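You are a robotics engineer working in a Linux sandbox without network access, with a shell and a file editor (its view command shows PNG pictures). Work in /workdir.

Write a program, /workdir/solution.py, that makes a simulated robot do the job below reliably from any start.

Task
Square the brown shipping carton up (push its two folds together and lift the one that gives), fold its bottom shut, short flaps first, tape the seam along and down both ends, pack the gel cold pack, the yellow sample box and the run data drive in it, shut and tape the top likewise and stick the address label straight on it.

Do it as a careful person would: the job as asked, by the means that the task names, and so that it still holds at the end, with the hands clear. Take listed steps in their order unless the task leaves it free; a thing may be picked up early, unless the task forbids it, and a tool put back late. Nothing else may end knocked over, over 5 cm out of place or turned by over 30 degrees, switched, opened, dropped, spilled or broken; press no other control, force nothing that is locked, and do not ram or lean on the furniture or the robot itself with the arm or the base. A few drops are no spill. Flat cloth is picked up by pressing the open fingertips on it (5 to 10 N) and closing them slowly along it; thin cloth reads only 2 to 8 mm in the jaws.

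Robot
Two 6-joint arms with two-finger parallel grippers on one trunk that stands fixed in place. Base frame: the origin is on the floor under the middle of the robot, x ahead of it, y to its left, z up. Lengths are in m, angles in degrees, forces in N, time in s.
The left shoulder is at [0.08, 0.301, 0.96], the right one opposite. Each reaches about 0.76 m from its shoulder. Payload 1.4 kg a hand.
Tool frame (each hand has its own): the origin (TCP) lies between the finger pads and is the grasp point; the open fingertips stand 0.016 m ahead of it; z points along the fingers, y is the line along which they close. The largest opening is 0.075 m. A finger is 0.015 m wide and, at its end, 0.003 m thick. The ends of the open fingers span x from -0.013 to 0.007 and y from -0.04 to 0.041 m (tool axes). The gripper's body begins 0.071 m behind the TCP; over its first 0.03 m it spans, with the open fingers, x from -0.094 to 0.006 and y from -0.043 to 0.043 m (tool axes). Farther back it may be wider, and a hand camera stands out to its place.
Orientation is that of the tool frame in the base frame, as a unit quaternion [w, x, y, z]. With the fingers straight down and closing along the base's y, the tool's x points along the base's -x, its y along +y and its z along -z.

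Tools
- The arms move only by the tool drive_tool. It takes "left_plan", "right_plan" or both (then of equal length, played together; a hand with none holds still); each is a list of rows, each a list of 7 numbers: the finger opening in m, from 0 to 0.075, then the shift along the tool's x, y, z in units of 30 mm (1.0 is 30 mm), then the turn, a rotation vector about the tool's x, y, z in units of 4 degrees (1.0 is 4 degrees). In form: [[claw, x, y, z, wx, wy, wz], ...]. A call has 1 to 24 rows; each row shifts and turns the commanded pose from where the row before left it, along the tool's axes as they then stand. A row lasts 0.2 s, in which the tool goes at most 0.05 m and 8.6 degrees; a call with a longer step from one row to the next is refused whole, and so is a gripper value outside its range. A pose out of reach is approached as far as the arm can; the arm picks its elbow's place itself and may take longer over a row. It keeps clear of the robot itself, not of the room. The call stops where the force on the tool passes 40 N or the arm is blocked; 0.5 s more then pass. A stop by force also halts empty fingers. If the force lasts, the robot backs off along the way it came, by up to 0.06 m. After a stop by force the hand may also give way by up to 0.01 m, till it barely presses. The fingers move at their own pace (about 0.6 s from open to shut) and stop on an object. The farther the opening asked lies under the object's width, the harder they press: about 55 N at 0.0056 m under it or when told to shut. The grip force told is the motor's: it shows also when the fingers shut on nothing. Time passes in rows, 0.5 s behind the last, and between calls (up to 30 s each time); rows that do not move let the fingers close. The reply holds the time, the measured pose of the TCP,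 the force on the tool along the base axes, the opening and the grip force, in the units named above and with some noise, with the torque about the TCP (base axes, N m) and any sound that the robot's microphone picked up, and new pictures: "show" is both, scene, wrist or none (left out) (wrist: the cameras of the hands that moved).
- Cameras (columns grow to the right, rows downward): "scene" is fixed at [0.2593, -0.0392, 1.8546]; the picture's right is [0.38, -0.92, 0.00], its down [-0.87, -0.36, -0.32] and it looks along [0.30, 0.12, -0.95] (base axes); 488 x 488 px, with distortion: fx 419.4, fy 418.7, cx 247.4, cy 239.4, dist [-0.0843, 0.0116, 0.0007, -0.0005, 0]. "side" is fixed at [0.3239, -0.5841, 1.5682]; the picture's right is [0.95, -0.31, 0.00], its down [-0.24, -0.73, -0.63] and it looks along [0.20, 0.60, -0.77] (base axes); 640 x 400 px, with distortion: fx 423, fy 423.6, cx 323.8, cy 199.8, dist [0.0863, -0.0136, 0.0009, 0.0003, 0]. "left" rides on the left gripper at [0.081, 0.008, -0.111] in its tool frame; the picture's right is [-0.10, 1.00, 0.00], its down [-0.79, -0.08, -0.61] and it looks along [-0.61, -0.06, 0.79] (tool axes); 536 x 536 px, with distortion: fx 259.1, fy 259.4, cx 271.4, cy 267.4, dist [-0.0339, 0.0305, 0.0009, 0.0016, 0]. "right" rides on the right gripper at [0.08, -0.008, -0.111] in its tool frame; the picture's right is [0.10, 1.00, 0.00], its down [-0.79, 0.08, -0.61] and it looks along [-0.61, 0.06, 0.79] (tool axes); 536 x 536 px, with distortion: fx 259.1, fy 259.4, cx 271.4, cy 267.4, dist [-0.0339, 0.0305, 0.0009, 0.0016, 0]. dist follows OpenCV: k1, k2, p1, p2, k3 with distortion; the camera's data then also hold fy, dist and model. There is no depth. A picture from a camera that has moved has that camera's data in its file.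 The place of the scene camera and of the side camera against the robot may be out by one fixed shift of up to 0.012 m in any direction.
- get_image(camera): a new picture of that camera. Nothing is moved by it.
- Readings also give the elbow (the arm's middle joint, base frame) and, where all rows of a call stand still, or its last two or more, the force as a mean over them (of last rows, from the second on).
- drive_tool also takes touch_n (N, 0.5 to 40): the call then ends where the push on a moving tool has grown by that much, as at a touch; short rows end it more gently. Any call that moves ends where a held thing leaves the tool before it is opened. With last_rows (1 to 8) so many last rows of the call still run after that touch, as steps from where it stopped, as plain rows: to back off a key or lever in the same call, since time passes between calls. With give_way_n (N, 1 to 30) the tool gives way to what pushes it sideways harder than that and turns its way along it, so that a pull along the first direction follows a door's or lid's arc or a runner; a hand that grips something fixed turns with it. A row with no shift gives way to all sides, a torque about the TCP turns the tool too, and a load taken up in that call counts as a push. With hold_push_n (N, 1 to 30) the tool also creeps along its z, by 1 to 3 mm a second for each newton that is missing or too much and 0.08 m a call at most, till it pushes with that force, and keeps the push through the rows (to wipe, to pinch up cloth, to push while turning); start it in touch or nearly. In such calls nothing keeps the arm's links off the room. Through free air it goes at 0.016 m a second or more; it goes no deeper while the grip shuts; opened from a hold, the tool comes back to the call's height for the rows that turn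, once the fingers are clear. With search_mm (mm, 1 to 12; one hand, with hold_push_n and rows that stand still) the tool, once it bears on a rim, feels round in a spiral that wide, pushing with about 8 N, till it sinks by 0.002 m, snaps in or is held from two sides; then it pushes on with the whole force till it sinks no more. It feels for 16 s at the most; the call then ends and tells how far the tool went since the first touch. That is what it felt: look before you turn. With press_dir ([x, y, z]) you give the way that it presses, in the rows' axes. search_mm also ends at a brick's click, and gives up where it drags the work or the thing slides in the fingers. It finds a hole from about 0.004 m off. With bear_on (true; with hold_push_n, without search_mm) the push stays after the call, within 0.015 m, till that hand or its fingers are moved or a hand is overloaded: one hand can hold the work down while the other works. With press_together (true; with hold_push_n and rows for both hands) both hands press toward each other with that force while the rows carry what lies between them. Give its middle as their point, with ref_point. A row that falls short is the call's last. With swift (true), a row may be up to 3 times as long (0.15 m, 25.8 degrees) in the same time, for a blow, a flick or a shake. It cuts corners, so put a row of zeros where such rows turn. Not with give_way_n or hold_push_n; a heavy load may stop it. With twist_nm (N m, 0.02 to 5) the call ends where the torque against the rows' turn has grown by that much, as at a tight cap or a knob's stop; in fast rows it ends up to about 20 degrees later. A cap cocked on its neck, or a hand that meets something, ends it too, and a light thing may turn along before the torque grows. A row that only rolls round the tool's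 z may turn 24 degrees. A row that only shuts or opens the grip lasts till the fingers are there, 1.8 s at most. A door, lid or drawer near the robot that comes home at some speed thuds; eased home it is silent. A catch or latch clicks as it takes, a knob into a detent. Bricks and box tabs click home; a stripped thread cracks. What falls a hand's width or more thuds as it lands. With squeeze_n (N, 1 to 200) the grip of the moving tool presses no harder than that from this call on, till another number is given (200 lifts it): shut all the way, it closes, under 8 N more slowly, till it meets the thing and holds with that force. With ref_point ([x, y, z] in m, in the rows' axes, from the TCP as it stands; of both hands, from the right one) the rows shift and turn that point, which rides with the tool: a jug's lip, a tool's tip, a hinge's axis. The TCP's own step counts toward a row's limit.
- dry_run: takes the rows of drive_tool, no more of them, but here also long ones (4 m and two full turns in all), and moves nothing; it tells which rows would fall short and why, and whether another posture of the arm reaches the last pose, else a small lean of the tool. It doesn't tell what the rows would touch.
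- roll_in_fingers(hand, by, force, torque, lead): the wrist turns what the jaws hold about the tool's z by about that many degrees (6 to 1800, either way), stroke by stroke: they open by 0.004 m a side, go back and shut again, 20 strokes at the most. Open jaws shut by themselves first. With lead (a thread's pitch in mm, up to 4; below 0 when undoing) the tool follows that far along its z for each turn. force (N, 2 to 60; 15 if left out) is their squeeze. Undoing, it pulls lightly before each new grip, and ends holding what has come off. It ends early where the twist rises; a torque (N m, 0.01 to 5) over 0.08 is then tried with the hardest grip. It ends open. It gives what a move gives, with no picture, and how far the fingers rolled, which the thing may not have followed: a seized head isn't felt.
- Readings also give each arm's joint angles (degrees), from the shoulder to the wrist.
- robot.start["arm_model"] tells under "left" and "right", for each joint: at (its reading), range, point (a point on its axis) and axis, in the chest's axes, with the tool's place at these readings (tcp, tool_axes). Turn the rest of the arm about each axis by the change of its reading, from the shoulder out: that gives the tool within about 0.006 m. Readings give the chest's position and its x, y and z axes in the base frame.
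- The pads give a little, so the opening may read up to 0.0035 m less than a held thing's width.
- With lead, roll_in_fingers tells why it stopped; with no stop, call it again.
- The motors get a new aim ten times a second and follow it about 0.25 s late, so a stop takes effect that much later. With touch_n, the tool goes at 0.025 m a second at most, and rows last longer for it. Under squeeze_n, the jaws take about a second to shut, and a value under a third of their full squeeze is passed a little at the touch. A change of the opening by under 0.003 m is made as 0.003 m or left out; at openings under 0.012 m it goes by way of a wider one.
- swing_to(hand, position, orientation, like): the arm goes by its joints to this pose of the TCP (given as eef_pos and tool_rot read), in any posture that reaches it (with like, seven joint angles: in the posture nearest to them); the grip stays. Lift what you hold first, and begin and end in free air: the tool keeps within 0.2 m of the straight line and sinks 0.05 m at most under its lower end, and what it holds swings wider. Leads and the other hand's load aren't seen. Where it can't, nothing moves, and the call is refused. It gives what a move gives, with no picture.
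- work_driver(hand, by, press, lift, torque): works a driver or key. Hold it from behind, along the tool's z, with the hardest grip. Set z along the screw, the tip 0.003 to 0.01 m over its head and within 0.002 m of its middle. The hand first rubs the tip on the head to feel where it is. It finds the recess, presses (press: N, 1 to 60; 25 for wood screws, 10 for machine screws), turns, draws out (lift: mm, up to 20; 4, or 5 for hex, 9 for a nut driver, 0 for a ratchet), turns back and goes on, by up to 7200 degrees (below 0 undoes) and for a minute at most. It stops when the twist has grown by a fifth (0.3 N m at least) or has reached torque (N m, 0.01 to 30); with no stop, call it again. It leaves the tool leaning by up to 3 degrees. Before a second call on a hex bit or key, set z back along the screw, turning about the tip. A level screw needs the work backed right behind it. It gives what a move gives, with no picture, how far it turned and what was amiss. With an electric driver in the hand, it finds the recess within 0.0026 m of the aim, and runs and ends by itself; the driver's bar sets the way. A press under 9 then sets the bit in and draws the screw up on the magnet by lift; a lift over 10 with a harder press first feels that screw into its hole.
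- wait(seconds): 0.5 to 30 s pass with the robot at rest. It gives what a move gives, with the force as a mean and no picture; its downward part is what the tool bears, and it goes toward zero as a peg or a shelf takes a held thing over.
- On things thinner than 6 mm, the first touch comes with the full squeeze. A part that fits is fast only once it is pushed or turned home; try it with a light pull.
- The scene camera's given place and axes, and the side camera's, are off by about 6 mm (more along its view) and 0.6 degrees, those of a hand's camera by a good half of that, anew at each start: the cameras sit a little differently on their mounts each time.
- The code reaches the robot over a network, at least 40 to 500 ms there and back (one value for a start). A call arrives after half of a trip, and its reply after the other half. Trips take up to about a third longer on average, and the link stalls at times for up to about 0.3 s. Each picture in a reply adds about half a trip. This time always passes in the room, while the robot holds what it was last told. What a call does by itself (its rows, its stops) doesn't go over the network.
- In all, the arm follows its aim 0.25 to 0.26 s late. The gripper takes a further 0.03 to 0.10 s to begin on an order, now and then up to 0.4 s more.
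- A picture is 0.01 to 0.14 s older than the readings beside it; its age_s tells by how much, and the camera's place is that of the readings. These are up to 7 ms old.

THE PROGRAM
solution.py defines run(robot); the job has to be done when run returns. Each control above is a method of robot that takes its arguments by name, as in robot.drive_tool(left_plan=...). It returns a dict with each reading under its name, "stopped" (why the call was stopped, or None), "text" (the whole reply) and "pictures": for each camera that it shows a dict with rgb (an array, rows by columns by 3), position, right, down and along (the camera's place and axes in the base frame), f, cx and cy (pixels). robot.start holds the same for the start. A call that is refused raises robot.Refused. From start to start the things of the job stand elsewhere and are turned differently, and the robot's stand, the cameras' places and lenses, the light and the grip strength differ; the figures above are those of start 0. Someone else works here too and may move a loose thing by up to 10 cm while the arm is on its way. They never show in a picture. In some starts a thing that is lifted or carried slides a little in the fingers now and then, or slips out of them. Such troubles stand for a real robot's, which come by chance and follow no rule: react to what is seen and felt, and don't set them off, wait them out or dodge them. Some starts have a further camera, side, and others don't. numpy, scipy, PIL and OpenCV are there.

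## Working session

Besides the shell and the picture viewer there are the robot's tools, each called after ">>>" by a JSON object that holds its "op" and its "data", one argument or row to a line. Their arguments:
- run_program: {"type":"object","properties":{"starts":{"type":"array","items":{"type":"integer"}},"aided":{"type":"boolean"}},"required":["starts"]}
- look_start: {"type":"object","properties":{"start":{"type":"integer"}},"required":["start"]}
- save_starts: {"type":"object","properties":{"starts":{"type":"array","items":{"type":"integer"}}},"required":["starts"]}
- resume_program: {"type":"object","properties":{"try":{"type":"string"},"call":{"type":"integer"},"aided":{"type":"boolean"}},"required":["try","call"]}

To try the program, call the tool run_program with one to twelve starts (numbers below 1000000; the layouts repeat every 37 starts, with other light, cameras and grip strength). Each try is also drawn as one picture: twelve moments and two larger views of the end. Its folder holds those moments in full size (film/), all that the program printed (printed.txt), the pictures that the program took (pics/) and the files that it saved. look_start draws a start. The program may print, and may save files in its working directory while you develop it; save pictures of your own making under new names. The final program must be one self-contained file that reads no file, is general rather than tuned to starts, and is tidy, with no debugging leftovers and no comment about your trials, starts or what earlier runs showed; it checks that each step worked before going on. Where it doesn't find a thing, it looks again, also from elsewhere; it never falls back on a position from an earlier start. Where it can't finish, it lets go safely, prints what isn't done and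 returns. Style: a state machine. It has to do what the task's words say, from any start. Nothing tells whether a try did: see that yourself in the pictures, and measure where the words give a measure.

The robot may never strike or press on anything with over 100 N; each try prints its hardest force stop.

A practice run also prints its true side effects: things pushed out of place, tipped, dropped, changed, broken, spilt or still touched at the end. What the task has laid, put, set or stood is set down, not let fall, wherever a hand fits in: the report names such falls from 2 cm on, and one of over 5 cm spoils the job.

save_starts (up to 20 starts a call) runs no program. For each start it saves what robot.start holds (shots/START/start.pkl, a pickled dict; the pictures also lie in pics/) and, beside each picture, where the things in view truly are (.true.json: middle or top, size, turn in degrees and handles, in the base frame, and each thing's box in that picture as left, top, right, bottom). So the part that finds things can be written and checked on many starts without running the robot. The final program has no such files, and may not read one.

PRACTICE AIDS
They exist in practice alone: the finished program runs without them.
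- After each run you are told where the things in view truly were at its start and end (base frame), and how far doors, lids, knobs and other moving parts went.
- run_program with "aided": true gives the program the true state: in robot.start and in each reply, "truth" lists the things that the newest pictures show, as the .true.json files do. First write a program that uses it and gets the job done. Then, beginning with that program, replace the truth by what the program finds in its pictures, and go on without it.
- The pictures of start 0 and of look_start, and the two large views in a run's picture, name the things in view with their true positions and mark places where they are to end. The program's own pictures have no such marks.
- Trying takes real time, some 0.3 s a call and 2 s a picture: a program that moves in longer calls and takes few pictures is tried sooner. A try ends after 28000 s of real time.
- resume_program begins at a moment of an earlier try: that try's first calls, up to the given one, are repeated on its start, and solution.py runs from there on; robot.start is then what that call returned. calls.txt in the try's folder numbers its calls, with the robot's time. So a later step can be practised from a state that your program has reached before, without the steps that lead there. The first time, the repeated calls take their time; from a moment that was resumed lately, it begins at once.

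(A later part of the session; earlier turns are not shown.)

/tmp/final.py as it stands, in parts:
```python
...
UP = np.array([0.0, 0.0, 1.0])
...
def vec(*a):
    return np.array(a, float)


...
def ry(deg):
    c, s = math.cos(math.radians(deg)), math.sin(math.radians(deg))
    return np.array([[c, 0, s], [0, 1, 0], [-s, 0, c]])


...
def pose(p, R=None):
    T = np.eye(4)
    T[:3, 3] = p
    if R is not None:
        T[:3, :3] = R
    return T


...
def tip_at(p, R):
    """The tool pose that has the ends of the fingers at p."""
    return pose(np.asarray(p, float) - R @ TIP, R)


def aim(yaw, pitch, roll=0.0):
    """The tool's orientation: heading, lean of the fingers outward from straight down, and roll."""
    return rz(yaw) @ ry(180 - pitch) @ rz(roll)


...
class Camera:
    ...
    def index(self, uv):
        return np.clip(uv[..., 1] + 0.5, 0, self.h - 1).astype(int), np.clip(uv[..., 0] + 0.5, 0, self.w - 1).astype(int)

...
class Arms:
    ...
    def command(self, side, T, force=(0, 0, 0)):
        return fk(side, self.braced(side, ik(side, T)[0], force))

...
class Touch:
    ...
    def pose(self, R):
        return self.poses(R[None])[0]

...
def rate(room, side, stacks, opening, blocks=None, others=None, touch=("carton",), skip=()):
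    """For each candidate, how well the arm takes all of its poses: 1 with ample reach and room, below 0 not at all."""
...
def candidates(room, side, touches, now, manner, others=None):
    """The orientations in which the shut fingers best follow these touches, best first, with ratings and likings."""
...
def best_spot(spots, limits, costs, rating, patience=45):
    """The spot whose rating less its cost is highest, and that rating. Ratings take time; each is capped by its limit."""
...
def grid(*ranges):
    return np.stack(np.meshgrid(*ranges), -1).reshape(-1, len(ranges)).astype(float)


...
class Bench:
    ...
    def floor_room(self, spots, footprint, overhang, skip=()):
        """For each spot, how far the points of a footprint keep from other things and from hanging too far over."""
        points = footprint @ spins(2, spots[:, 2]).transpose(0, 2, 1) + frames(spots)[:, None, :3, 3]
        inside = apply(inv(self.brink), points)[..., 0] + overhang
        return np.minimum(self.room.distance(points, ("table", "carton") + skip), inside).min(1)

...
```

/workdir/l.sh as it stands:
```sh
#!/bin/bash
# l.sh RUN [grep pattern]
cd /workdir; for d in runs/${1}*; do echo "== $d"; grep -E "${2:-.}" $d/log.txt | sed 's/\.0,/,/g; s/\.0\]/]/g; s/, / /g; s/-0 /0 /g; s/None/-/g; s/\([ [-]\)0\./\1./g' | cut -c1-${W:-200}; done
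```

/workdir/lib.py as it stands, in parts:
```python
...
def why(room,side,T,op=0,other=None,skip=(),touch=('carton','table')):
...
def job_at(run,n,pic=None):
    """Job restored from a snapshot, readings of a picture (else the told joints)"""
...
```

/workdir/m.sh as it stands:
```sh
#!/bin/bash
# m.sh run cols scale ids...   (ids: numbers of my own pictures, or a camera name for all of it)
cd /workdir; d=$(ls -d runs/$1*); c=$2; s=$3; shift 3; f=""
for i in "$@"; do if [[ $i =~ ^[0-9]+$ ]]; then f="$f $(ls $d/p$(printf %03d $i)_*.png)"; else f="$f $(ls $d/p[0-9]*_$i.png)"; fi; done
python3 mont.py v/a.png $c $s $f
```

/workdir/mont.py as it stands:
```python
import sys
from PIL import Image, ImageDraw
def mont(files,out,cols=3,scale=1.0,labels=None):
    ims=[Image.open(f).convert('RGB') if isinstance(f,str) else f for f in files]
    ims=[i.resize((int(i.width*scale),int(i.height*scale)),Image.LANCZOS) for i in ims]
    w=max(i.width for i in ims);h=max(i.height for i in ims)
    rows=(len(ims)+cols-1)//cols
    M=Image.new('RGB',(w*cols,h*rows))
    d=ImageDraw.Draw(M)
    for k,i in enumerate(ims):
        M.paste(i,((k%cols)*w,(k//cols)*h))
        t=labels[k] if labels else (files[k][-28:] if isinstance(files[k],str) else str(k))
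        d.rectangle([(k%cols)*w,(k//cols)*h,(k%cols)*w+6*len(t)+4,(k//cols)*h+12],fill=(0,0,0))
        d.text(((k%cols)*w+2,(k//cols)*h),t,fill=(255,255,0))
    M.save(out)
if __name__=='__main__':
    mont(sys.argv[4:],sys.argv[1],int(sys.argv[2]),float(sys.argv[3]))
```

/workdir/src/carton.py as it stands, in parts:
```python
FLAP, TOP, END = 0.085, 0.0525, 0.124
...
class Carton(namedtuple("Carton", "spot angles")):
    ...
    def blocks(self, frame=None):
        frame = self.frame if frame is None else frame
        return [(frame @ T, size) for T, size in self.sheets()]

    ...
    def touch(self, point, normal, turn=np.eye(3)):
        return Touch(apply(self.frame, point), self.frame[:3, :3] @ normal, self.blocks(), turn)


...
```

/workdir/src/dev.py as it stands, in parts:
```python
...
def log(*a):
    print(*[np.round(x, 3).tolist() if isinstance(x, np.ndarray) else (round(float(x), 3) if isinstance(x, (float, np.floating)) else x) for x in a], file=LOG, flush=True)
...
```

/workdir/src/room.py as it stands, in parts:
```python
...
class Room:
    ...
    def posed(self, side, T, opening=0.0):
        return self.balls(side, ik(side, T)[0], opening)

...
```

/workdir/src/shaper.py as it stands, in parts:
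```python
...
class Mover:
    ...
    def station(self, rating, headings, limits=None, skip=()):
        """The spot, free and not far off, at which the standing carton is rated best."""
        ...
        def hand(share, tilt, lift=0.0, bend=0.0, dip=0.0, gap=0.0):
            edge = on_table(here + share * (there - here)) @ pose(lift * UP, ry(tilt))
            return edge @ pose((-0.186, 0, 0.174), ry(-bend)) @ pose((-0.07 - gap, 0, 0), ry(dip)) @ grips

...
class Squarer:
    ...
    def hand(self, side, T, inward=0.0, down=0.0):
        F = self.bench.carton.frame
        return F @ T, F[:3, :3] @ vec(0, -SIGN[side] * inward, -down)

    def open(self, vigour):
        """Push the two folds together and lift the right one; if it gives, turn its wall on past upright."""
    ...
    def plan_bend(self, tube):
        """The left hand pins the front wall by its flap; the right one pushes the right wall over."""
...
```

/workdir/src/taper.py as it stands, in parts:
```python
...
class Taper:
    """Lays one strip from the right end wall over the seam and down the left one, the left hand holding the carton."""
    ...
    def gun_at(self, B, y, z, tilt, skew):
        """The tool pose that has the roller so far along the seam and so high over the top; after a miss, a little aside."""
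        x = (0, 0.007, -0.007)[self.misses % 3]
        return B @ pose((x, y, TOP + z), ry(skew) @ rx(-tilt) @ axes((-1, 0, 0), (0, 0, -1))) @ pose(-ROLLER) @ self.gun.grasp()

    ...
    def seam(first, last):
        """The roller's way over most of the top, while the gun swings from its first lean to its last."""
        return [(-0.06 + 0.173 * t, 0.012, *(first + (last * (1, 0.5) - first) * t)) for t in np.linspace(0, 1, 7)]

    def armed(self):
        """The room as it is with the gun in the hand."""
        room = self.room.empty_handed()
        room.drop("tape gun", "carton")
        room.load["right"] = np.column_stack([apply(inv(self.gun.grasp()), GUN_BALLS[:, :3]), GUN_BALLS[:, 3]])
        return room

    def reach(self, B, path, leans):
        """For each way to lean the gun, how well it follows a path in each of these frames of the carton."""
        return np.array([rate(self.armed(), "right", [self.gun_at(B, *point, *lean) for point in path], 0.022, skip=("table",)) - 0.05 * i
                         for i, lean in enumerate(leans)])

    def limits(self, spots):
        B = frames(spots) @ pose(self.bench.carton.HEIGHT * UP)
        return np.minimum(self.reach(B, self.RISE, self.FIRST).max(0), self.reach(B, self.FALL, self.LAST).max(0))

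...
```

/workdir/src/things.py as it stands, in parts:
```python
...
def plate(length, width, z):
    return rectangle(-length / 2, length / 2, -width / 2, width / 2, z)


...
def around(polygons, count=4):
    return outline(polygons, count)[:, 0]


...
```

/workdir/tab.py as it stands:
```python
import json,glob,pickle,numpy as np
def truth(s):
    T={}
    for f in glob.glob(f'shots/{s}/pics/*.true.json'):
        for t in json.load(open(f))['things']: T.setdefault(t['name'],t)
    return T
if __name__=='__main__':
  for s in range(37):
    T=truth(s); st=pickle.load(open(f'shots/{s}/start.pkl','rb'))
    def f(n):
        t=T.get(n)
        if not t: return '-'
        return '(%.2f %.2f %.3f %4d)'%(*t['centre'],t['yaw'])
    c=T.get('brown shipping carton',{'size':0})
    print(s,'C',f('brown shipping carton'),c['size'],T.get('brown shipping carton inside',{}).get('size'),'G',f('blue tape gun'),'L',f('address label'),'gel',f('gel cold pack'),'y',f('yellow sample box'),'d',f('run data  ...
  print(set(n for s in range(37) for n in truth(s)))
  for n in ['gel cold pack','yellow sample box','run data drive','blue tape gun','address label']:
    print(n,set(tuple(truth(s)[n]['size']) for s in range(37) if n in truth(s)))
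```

```bash
cd /workdir && cat > /tmp/t.py <<'E'
from lib import *
job=job_at('087_start170',516); b=job.bench; self=job.taper
def plan(box):
        room, B, box = self.armed(), box.frame, box._replace(angles=(90,) * 4)
        values, leans, guns = [], [], []
        for path, options in ((self.RISE, self.FIRST), (self.FALL, self.LAST)):
            ratings = self.reach(B[None], path, options)
            values.append(ratings.max())
            leans.append(np.array(options[ratings.argmax()], float))
            guns.append([room.posed("right", self.gun_at(B, *point, *leans[-1]), 0.022) for point in path])
        options = grid((0.08, 0.05, 0.02), range(-15, 61, 15), (-20, 0, 20), (0, 180))
        clamps = np.array([B @ tip_at((0, y, TOP + 0.003), aim(yaw - 90, pitch, roll)) for y, pitch, yaw, roll in options])
        ratings = rate(room, "left", [pose(0.09 * UP) @ clamps, clamps, clamps], 0.07, [box.blocks()] * 3, guns[0])
        o=[]
        options = grid((0.1,0.08, 0.05, 0.02,-.02), range(-15, 76, 15), (-40,-20, 0, 20,40), (0, 180),(-15,-8,0,8,15))
        clamps = np.array([B @ tip_at((0, y, TOP + 0.003), ry(s)@aim(yaw - 90, pitch, roll)) for y, pitch, yaw, roll,s in options])
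        r2 = rate(room, "left", [pose(0.09 * UP) @ clamps, clamps, clamps], 0.07, [box.blocks()] * 3, guns[0])
        r3 = rate(room, "left", [clamps, clamps, clamps], 0.07, [box.blocks()] * 3, guns[0])
        passing = [room.posed("right", self.gun_at(B, *point), 0.022) for point in self.seam(*leans)[:5:2]]
        for p in ((.066,.015),(.066,-.05),(.066,.07)):
            stay = box.touch(vec(*p, TOP), UP)
            o.append(candidates(room, "left", [stay] * 6, clamps[0][:3, :3], cornered, guns[1] + passing)[1][0])
        print(box.spot,np.round(values,2),leans,'clamp',ratings.max().round(2),r2.max().round(2),options[r2.argmax()],r3.max().round(2),options[r3.argmax()],'stay',np.round(o,2))
for x in ((.41,.09,33),(.4,.06,40),(.42,.06,45),(.35,.08,45),(.4,.06,51),(.38,.08,57),(.4,.06,57),(.38,.06,63),(.4,.06,63),(.37,.05,69),(.38,.06,66)): plan(b.carton._replace(spot=vec(*x)))
B=b.carton._replace(spot=vec(.38,.06,69)).frame
for lean in self.FIRST+[(3,0)]:
  for p in self.RISE: print(lean,p,why(self.armed(),'right',self.gun_at(B,*p,*lean),.022,skip=('table',)))
for lean in self.LAST:
  for p in self.FALL: print(lean,p,why(self.armed(),'right',self.gun_at(B,*p,*lean),.022,skip=('table',)))
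E
./p /tmp/t.py;  ./m.sh 087_start170 3 1 223 224 221
```

```text
[ 0.41  0.09 33.  ] [1.   0.95] [array([-30.,   0.]), array([54.,  0.])] clamp 1.0 1.0 [  0.1 -15.  -40.    0.   -8. ] 1.0 [  0.1 -15.  -40.    0.   -8. ] stay [-3.78 -3.75 -3.69]
[ 0.4   0.06 40.  ] [1.   0.85] [array([-30.,   0.]), array([54.,  6.])] clamp 1.0 1.0 [  0.1   0.  -40.    0.  -15. ] 1.0 [  0.1 -15.  -40.    0.   -8. ] stay [-3.11 -3.09 -2.98]
[ 0.42  0.06 45.  ] [1.  0.9] [array([-30.,   0.]), array([54.,  6.])] clamp 1.0 1.0 [  0.1   0.  -40.    0.  -15. ] 1.0 [  0.1 -15.  -40.    0.   -8. ] stay [-2.64 -2.82 -2.57]
[ 0.35  0.08 45.  ] [1.   0.85] [array([-30.,   0.]), array([54., 12.])] clamp 1.0 1.0 [  0.1   0.  -40.    0.  -15. ] 1.0 [  0.1 -15.  -40.    0.   -8. ] stay [-3.73 -3.78 -3.57]
[ 0.4   0.06 51.  ] [1.   0.85] [array([-30.,   0.]), array([54., 12.])] clamp 1.0 1.0 [  0.1   0.  -40.    0.  -15. ] 1.0 [  0.1 -15.  -40.    0.   -8. ] stay [-2.4  -3.37 -2.33]
[ 0.38  0.08 57.  ] [0.81 0.85] [array([-7.,  0.]), array([54., 12.])] clamp 1.0 1.0 [  0.1   0.  -40.    0.  -15. ] 1.0 [  0.1 -15.   20.    0.   15. ] stay [-3. -3. -3.]
[ 0.4   0.06 57.  ] [0.69 0.85] [array([-7.,  0.]), array([54., 12.])] clamp 1.0 1.0 [  0.1   0.  -40.    0.  -15. ] 1.0 [  0.1 -15.   40.    0.    0. ] stay [-2.43 -2.62 -2.44]
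[ 0.38  0.06 63.  ] [0.51 0.5 ] [array([-7.,  0.]), array([54., 12.])] clamp 1.0 1.0 [  0.1   0.  -40.    0.   -8. ] 1.0 [  0.1 -15.   40.    0.    8. ] stay [-1.88 -1.4  -1.08]
[ 0.4   0.06 63.  ] [0.02 0.85] [array([-7.,  0.]), array([54., 12.])] clamp 1.0 1.0 [  0.1   0.  -40.    0.   -8. ] 1.0 [  0.1 -15.   40.    0.    8. ] stay [-1.7  -1.77 -1.16]
[ 0.37  0.05 69.  ] [-0.09 -0.45] [array([-7.,  0.]), array([54., 12.])] clamp 1.0 1.0 [  0.1   0.  -40.    0.    0. ] 1.0 [  0.1 -15.   40.    0.    8. ] stay [0.26 0.22 0.33]
[ 0.38  0.06 66.  ] [-0.13  0.25] [array([-7.,  0.]), array([54., 12.])] clamp 1.0 1.0 [  0.1   0.  -40.    0.   -8. ] 1.0 [  0.1 -15.   40.    0.    8. ] stay [-1.13 -1.19 -1.03]
(-30, 0) (-0.15100000000000002, -0.058) (array([ 10.,  64.,  62., -34.,  31.,  31.]), 29, [(-0.018, 'leaflet 1', 'load'), (-0.013, 'leaflet 2', 'load')])
(-30, 0) (-0.136, 0.014) (array([ 11.,  54.,  63., -26.,  31.,  31.]), 29, [(-0.0, 'leaflet 3', 'load'), (0.004, 'leaflet 2', 'load')])
(-30, 0) (-0.05, 0.012) (array([ 16.,  38.,  92., -39.,  37.,  31.]), 35, [(0.049, 'leaflet 2', 'load'), (0.057, 'leaflet 1', 'load')])
(-18, 0) (-0.15100000000000002, -0.058) (array([ 13.,  52.,  78., -39.,  33.,  19.]), 31, [(-0.013, 'leaflet 1', 'load'), (-0.01, 'leaflet 2', 'load')])
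(-18, 0) (-0.136, 0.014) (array([ 14.,  43.,  77., -28.,  34.,  19.]), 32, [(0.007, 'leaflet 3', 'load'), (0.025, 'leaflet 2', 'load')])
(-18, 0) (-0.05, 0.012) (array([ 20.,  29., 101., -38.,  40.,  19.]), 38, [(0.069, 'leaflet 2', 'load'), (0.079, 'leaflet 3', 'load')])
(-7, 0) (-0.15100000000000002, -0.058) (array([ 16.,  42.,  91., -42.,  36.,   8.]), 34, [(-0.013, 'leaflet 2', 'load'), (0.001, 'leaflet 1', 'load')])
(-7, 0) (-0.136, 0.014) (array([ 17.,  33.,  89., -31.,  37.,   8.]), 35, [(0.025, 'leaflet 3', 'load'), (0.04, 'leaflet 4', 'load')])
(-7, 0) (-0.05, 0.012) (array([ 24.,  20., 109., -38.,  45.,   8.]), 43, [(0.091, 'leaflet 2', 'load'), (0.095, 'leaflet 3', 'load')])
(3, 0) (-0.15100000000000002, -0.058) (array([ 19.,  35., 102., -46.,  39.,  -2.]), 37, [(-0.001, 'leaflet 2', 'load'), (0.015, 'leaflet 1', 'load')])
(3, 0) (-0.136, 0.014) (array([ 20.,  26.,  99., -33.,  41.,  -2.]), 39, [(0.045, 'leaflet 3', 'load'), (0.054, 'leaflet 4', 'load')])
(3, 0) (-0.05, 0.012) (array([ 29.,  14., 116., -38.,  49.,  -2.]), 47, [(0.112, 'leaflet 2', 'load'), (0.113, 'leaflet 3', 'load')])
(60, 0) (0.12, 0.012) (array([ 94.,  18., 139., -65., 115., -59.]), 23, [(0.017, 'pole', 'wrist'), (0.05, 'stand', 'load')])
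(60, 0) (0.14100000000000001, 0.014) (array([ 98.,  19., 136., -63., 118., -59.]), 25, [(-0.003, 'pole', 'wrist'), (0.035, 'stand', 'load')])
(60, 0) (0.136, -0.058) (array([ 97.,  35., 138., -81., 118., -59.]), 7, [(-0.012, 'stand', 'load'), (0.002, 'pole', 'wrist')])
(54, 0) (0.12, 0.012) (array([ 92.,  12., 139., -60., 112., -53.]), 28, [(0.033, 'pole', 'wrist'), (0.056, 'stand', 'load')])
(54, 0) (0.14100000000000001, 0.014) (array([ 95.,  13., 137., -59., 116., -53.]), 29, [(0.013, 'pole', 'wrist'), (0.04, 'stand', 'load')])
(54, 0) (0.136, -0.058) (array([ 94.,  29., 140., -78., 115., -53.]), 10, [(-0.002, 'stand', 'load'), (0.018, 'pole', 'wrist')])
(54, 6) (0.12, 0.012) (array([ 90.,  11., 133., -46., 111., -51.]), 42, [(0.039, 'pole', 'wrist'), (0.057, 'stand', 'load')])
(54, 6) (0.14100000000000001, 0.014) (array([ 94.,  12., 131., -45., 114., -50.]), 43, [(0.021, 'pole', 'wrist'), (0.041, 'stand', 'load')])
(54, 6) (0.136, -0.058) (array([ 93.,  26., 135., -63., 113., -50.]), 25, [(0.001, 'stand', 'load'), (0.025, 'pole', 'wrist')])
(54, 12) (0.12, 0.012) (array([ 89.,  12., 126., -33., 109., -49.]), 49, [(0.046, 'pole', 'pitch'), (0.058, 'stand', 'load')])
(54, 12) (0.14100000000000001, 0.014) (array([ 92.,  13., 124., -32., 112., -48.]), 51, [(0.03, 'pole', 'pitch'), (0.042, 'stand', 'load')])
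(54, 12) (0.136, -0.058) (array([ 92.,  24., 129., -49., 111., -48.]), 39, [(0.003, 'stand', 'load'), (0.034, 'pole', 'pitch')])
```

View /workdir/v/a.png

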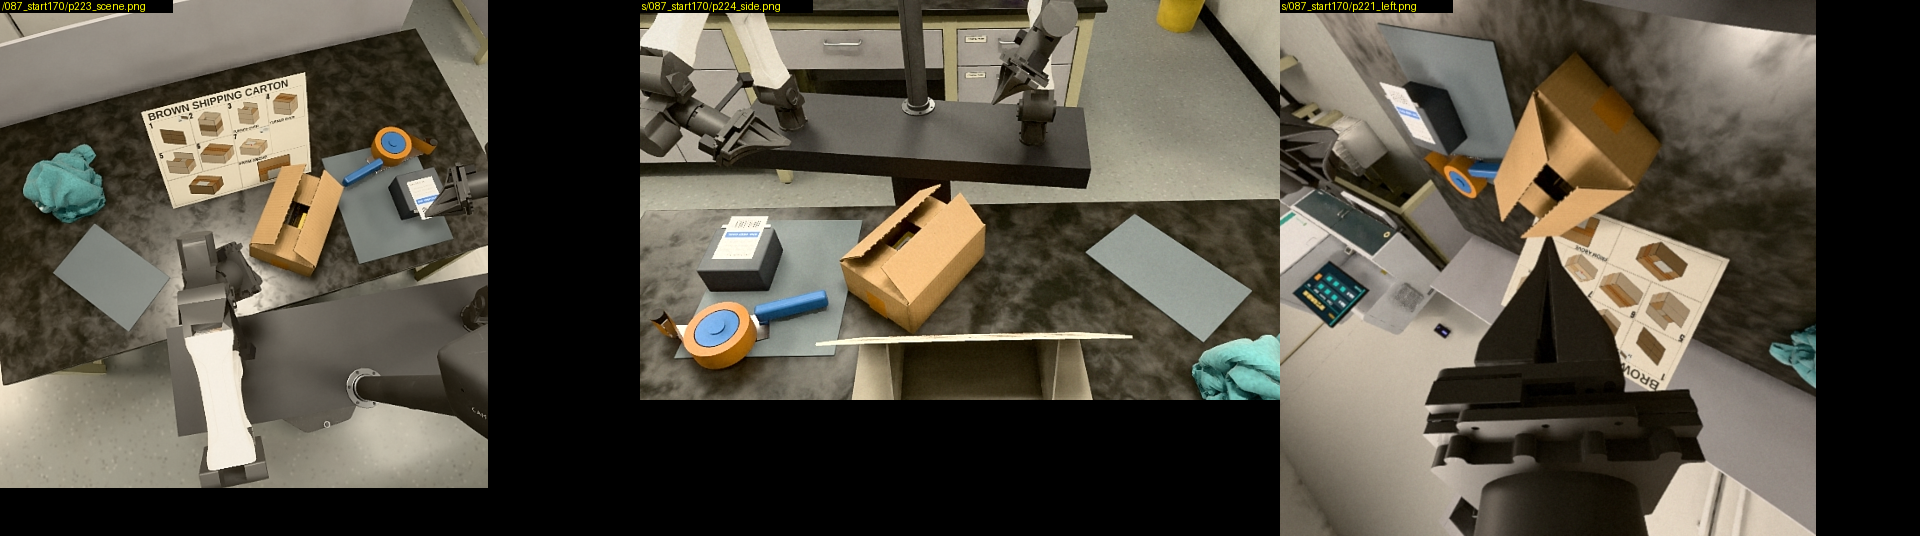

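```bash
cd /workdir && cat > /tmp/t.py <<'E'
from lib import *
job=job_at('087_start170',516); b=job.bench; T=job.taper; box=b.carton
Taper.FIRST=Taper.FIRST+[(3,0)]
for last in ((54,12),(54,18),(54,24),(50,12),(50,18)):
    Taper.LAST=[last]
    spots=grid(np.arange(0.35, 0.44, 0.005), np.arange(0.03, 0.1, 0.005), range(51,76,3))
    free = b.floor_room(spots, around(plate(0.185, 0.255, 0), 6), 0.035) / 0.015
    v=np.minimum(free,T.limits(spots)); 
    print(last,best_spot(spots,v,v*0,lambda x:T.plan(box._replace(spot=x))[0],150), job.mover.station(lambda x:T.plan(box._replace(spot=x))[0],range(42,82,3),T.limits))
E
./p /tmp/t.py
```

```text
(54, 12) (array([ 0.38,  0.05, 69.  ]), np.float64(-0.005365411440531413)) (array([ 0.39,  0.06, 66.  ]), np.float64(-1.002143532037735))
(54, 18) (array([ 0.375,  0.03 , 72.   ]), np.float64(-0.3333333258827528)) (array([ 0.37,  0.06, 69.  ]), np.float64(-1.0228073447942734))
(54, 24) (array([ 0.375,  0.03 , 75.   ]), np.float64(-0.3333333258827528)) (array([ 0.37,  0.05, 72.  ]), np.float64(-0.8358940482139587))
(50, 12) (array([ 0.37,  0.05, 69.  ]), np.float64(0.05128643512725822)) (array([ 0.37,  0.05, 69.  ]), np.float64(0.05128643512725822))
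(50, 18) (array([ 0.37,  0.04, 75.  ]), np.float64(-0.2538279719650746)) (array([ 0.37,  0.05, 72.  ]), np.float64(-0.05829968452453621))
```

```bash
cd /workdir && cat > /tmp/t.py <<'E'
import glob,re,numpy as np
np.set_printoptions(suppress=True,linewidth=200)
R=[]
for d in sorted(glob.glob('runs/08[017]_*')):
    L=open(d+'/log.txt').read().split('\n'); cur=None; hop=False
    for l in L:
        if l.startswith('STATE'): st=l.split()[1]
        if l.startswith('station'): goal=np.array(eval(l[8:l.index(']')+1]))
        if l.startswith('rating move the carton'): hop=True
        if 'again' in l: hop=False
        m=re.match(r'SEE p(\d+) (Inverted|Upright) (\[.*?\])',l)
        if m:
            x=np.array(eval(m[3]))
            if hop and cur and cur[0]==m[2]=='Upright': R.append(np.r_[(goal-cur[1]),(goal-x)]*(1000,1000,1,1000,1000,1))
            cur=(m[2],x); hop=False
R=np.array(R); W=np.array((1,1,1.5)); D=R[:,:3]; lead=D*4/(np.linalg.norm(D*W,axis=1,keepdims=True)+1); lag=R[:,3:]+lead
print(len(R)); print(' '.join(str(r.round().astype(int)).replace('  ',' ').replace('  ',' ') for r in np.c_[D,lag][np.argsort(np.linalg.norm(D*W,axis=1))][::2]))
for w in (1.5,3,6,12):
    U=D*(1,1,w)/(np.linalg.norm(D*(1,1,w),axis=1,keepdims=True)+1); ok=np.abs(lag).max(1)<25; k=(U*lag)[ok].sum(0)/(U*U)[ok].sum(0); print(w,k.round(1),(lag-k*U)[ok].std(0).round(1),np.sqrt((R[ok,3:]**2).mean(0)).round(1))
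E
python3 /tmp/t.py
```

```text
79
[ 2 -3 1 4 -5 2] [ 1 -4 2 2 -8 3] [ 1 -5 1 1 -6 1] [ 1 -5 2 0 -7 3] [ 2 -5 2 0 -8 4] [-1 -5 3 0 -8 3] [ 2 -6 3 3 -7 3] [ -1 -7 3 -1 -10 5] [ -1 -8 4 -1 -10 5] [ -1 -9 4 -1 -11 5] [-14 11 0 -6 3 -1] [-20 -1 5 0 3 0] [ 4 -21 8 2 -6 2] [ 13 -23 3 0 0 0] [ 7 22 -11 2 3 -1] [ -1 20 -15 -4 3 -4] [ 0 31 -12 3 3 -1] [-19 28 -18 -1 1 -2] [ 8 19 -26 -3 2 -13] [ -2 43 -13 -1 4 -1] [-39 -28 -7 0 -4 2] [-18 44 -15 -6 1 -4] [10 51 -8 1 2 0] [ 10 54 -14 4 3 0] [-17 52 -17 2 2 -1] [-20 48 -22 6 3 -1] [ 19 -50 27 1 -1 2] [ 33 -55 20 -1 -3 -1] [ 49 -49 22 -2 -6 -1] [ 22 -73 26 0 -2 1] [ 25 -76 30 -1 -8 1] [ 49 -69 25 1 -4 1] [ -9 -83 36 -8 0 -1] [ 12 100 1 4 2 0] [ 40 -89 20 0 -4 0] [ 4 70 -51 -3 27 -23] [ 40 107 -3 2 1 -1] [ 71 -89 34 2 0 0] [-129 37 -13 2 -3 0] [ 16 -129 48 4 -24 9]
1.5 [1.5 4.8 4. ] [3. 4. 2.] [3.1 4.2 2.1]
3 [1.9 5.7 2.8] [2.9 4.1 2.1] [3.1 4.2 2.1]
6 [2.4 7.3 2.2] [2.9 4.2 2.2] [3.1 4.2 2.1]
12 [3.3 8.7 1.9] [2.9 4.4 2.2] [3.1 4.2 2.1]
```

```bash
cd /workdir && sed -n 78,92p src/room.py; grep -h -c "meet the robot" runs/08[017]_*/log.txt | tr '\n' ' '; grep "meet the" runs/08[0-7]_*/log.txt | cut -c6-200 | sed 's/out of reach, approached as far as the arm can//' | head; cat > /tmp/t.py <<'E'
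from lib import *
job=job_at('087_start155',91,38); b=job.bench; v,hand=job.squarer.plan_bend(b.carton); T,f=hand('left',64,16)
print(v,T.round(2),why(b.room,'left',T)); C=job.arms.command('left',T,f); print(why(b.room,'left',C,skip=('carton','table')))
print(why(b.room,'left',T,skip=('stand','table')))
E
./p /tmp/t.py; W=200 ./l.sh 087_start155 'flat to'; ./m.sh 087_start155 4 0.8 39 40 45 46
```

```text
        """Least gap for each row of joint angles; only the fingers' ends may meet the blocks in touch."""
        centres, radii = self.balls(side, Q, opening)
        gap = self.distance(centres, skip) - radii
        gap[:, HEEL] = np.minimum(gap[:, HEEL], centres[:, HEEL, 2] - TABLE - 0.047)
        if touch:
            gap[:, :4] = self.distance(centres[:, :4], skip + touch) - radii[:4]
        gap = np.minimum(gap[:, :-1].min(1), apart((centres[:, :-11], radii[:-11]), (centres[:, -3:], radii[-3:] + 0.02)))
        return gap if other is None else np.minimum(gap, apart(shy((centres, radii)), shy(other)))

    def route(self, side, start, goal, opening, other):
        """Joint angles to pass through from start to goal, clear of the room and of the other arm."""
        ends = np.maximum(self.clearance(side, np.array([start, goal]), opening, other), -0.02) - 0.004

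        def cost(nodes):
            Q = np.vstack([np.linspace(a, b, int(np.abs(b - a).max() / 2.5) + 2) for a, b in zip(nodes, nodes[1:])])
0 0 1 0 0 0 2 0 0 0 2 0 0 0 0 0 0 0 0 0 0 0 0 0 0 0 2 0 0 1 0 1 0 0 2 080_start40/log.txt:  >>#290 ["right hand : row 3 (row 3: the arm would meet the robot's body; short by 0.005 m and 0.0 degrees)", 'the right forearm
080_start83/log.txt:  >>#29 ["right hand : row 5 (row 5: the arm would meet the robot's body; short by 0.005 m and 1.0 degrees)"]
080_start83/log.txt:  >>#68 ["right hand : row 5 (row 5: the arm would meet the robot's body; short by 0.003 m and 0.0 degrees)"]
080_start96/log.txt:  >>#111 ["left hand : row 4 (row 4: the arm would meet the robot's body; short by 0.005 m and 1.0 degrees)"]
080_start96/log.txt:  >>#318 ["right hand : row 3 (row 3: the arm would meet the robot's body; short by 0.008 m and 0.0 degrees)", 'the right forearm
081_start106/log.txt:  >>#485 ['left hand : row 4 (row 4: the arm would meet the other arm; short by 0.004 m and 0.0 degrees)']
081_start144/log.txt:  >>#531 ['right hand : row 3 (row 3: the arm would meet the other arm; short by 0.006 m and 4.0 degrees)']
084_start96/log.txt:  >>#101 ["left hand : row 5 (row 5: the arm would meet the robot's body; short by 0.006 m and 1.0 degrees)"]
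084_start96/log.txt:  >>#109 ["left hand : row 2 (row 2: the arm would meet the robot's body; short by 0.008 m and 4.0 degrees)"]
084_start96/log.txt:  >>#112 ["left hand : row 1 (row 1: the arm would meet the robot's body; short by 0.029 m and 5.0 degrees)"]
0.4975872844457628 [[ 0.89  0.38  0.26  0.3 ]
 [ 0.44 -0.54 -0.72  0.02]
 [-0.13  0.75 -0.64  0.76]
 [ 0.    0.    0.    1.  ]] (array([ 46.,  36., 154., -54.,  72., -98.]), 20, [(0.01, 'stand', 'wrist'), (0.016, 'carton 1', 'body')])
(array([ 46.,  41., 156., -36.,  73., -95.]), 19, [(-0.021, 'stand', 'body'), (0.112, 'goods board 0', 'cam')])
(array([ 46.,  36., 154., -54.,  72., -98.]), 20, [(0.016, 'carton 1', 'body'), (0.034, 'carton 0', 'fb')])
== runs/087_start155
flat to [.468 .108 -17.32] [.47 .13 -16] .375
```

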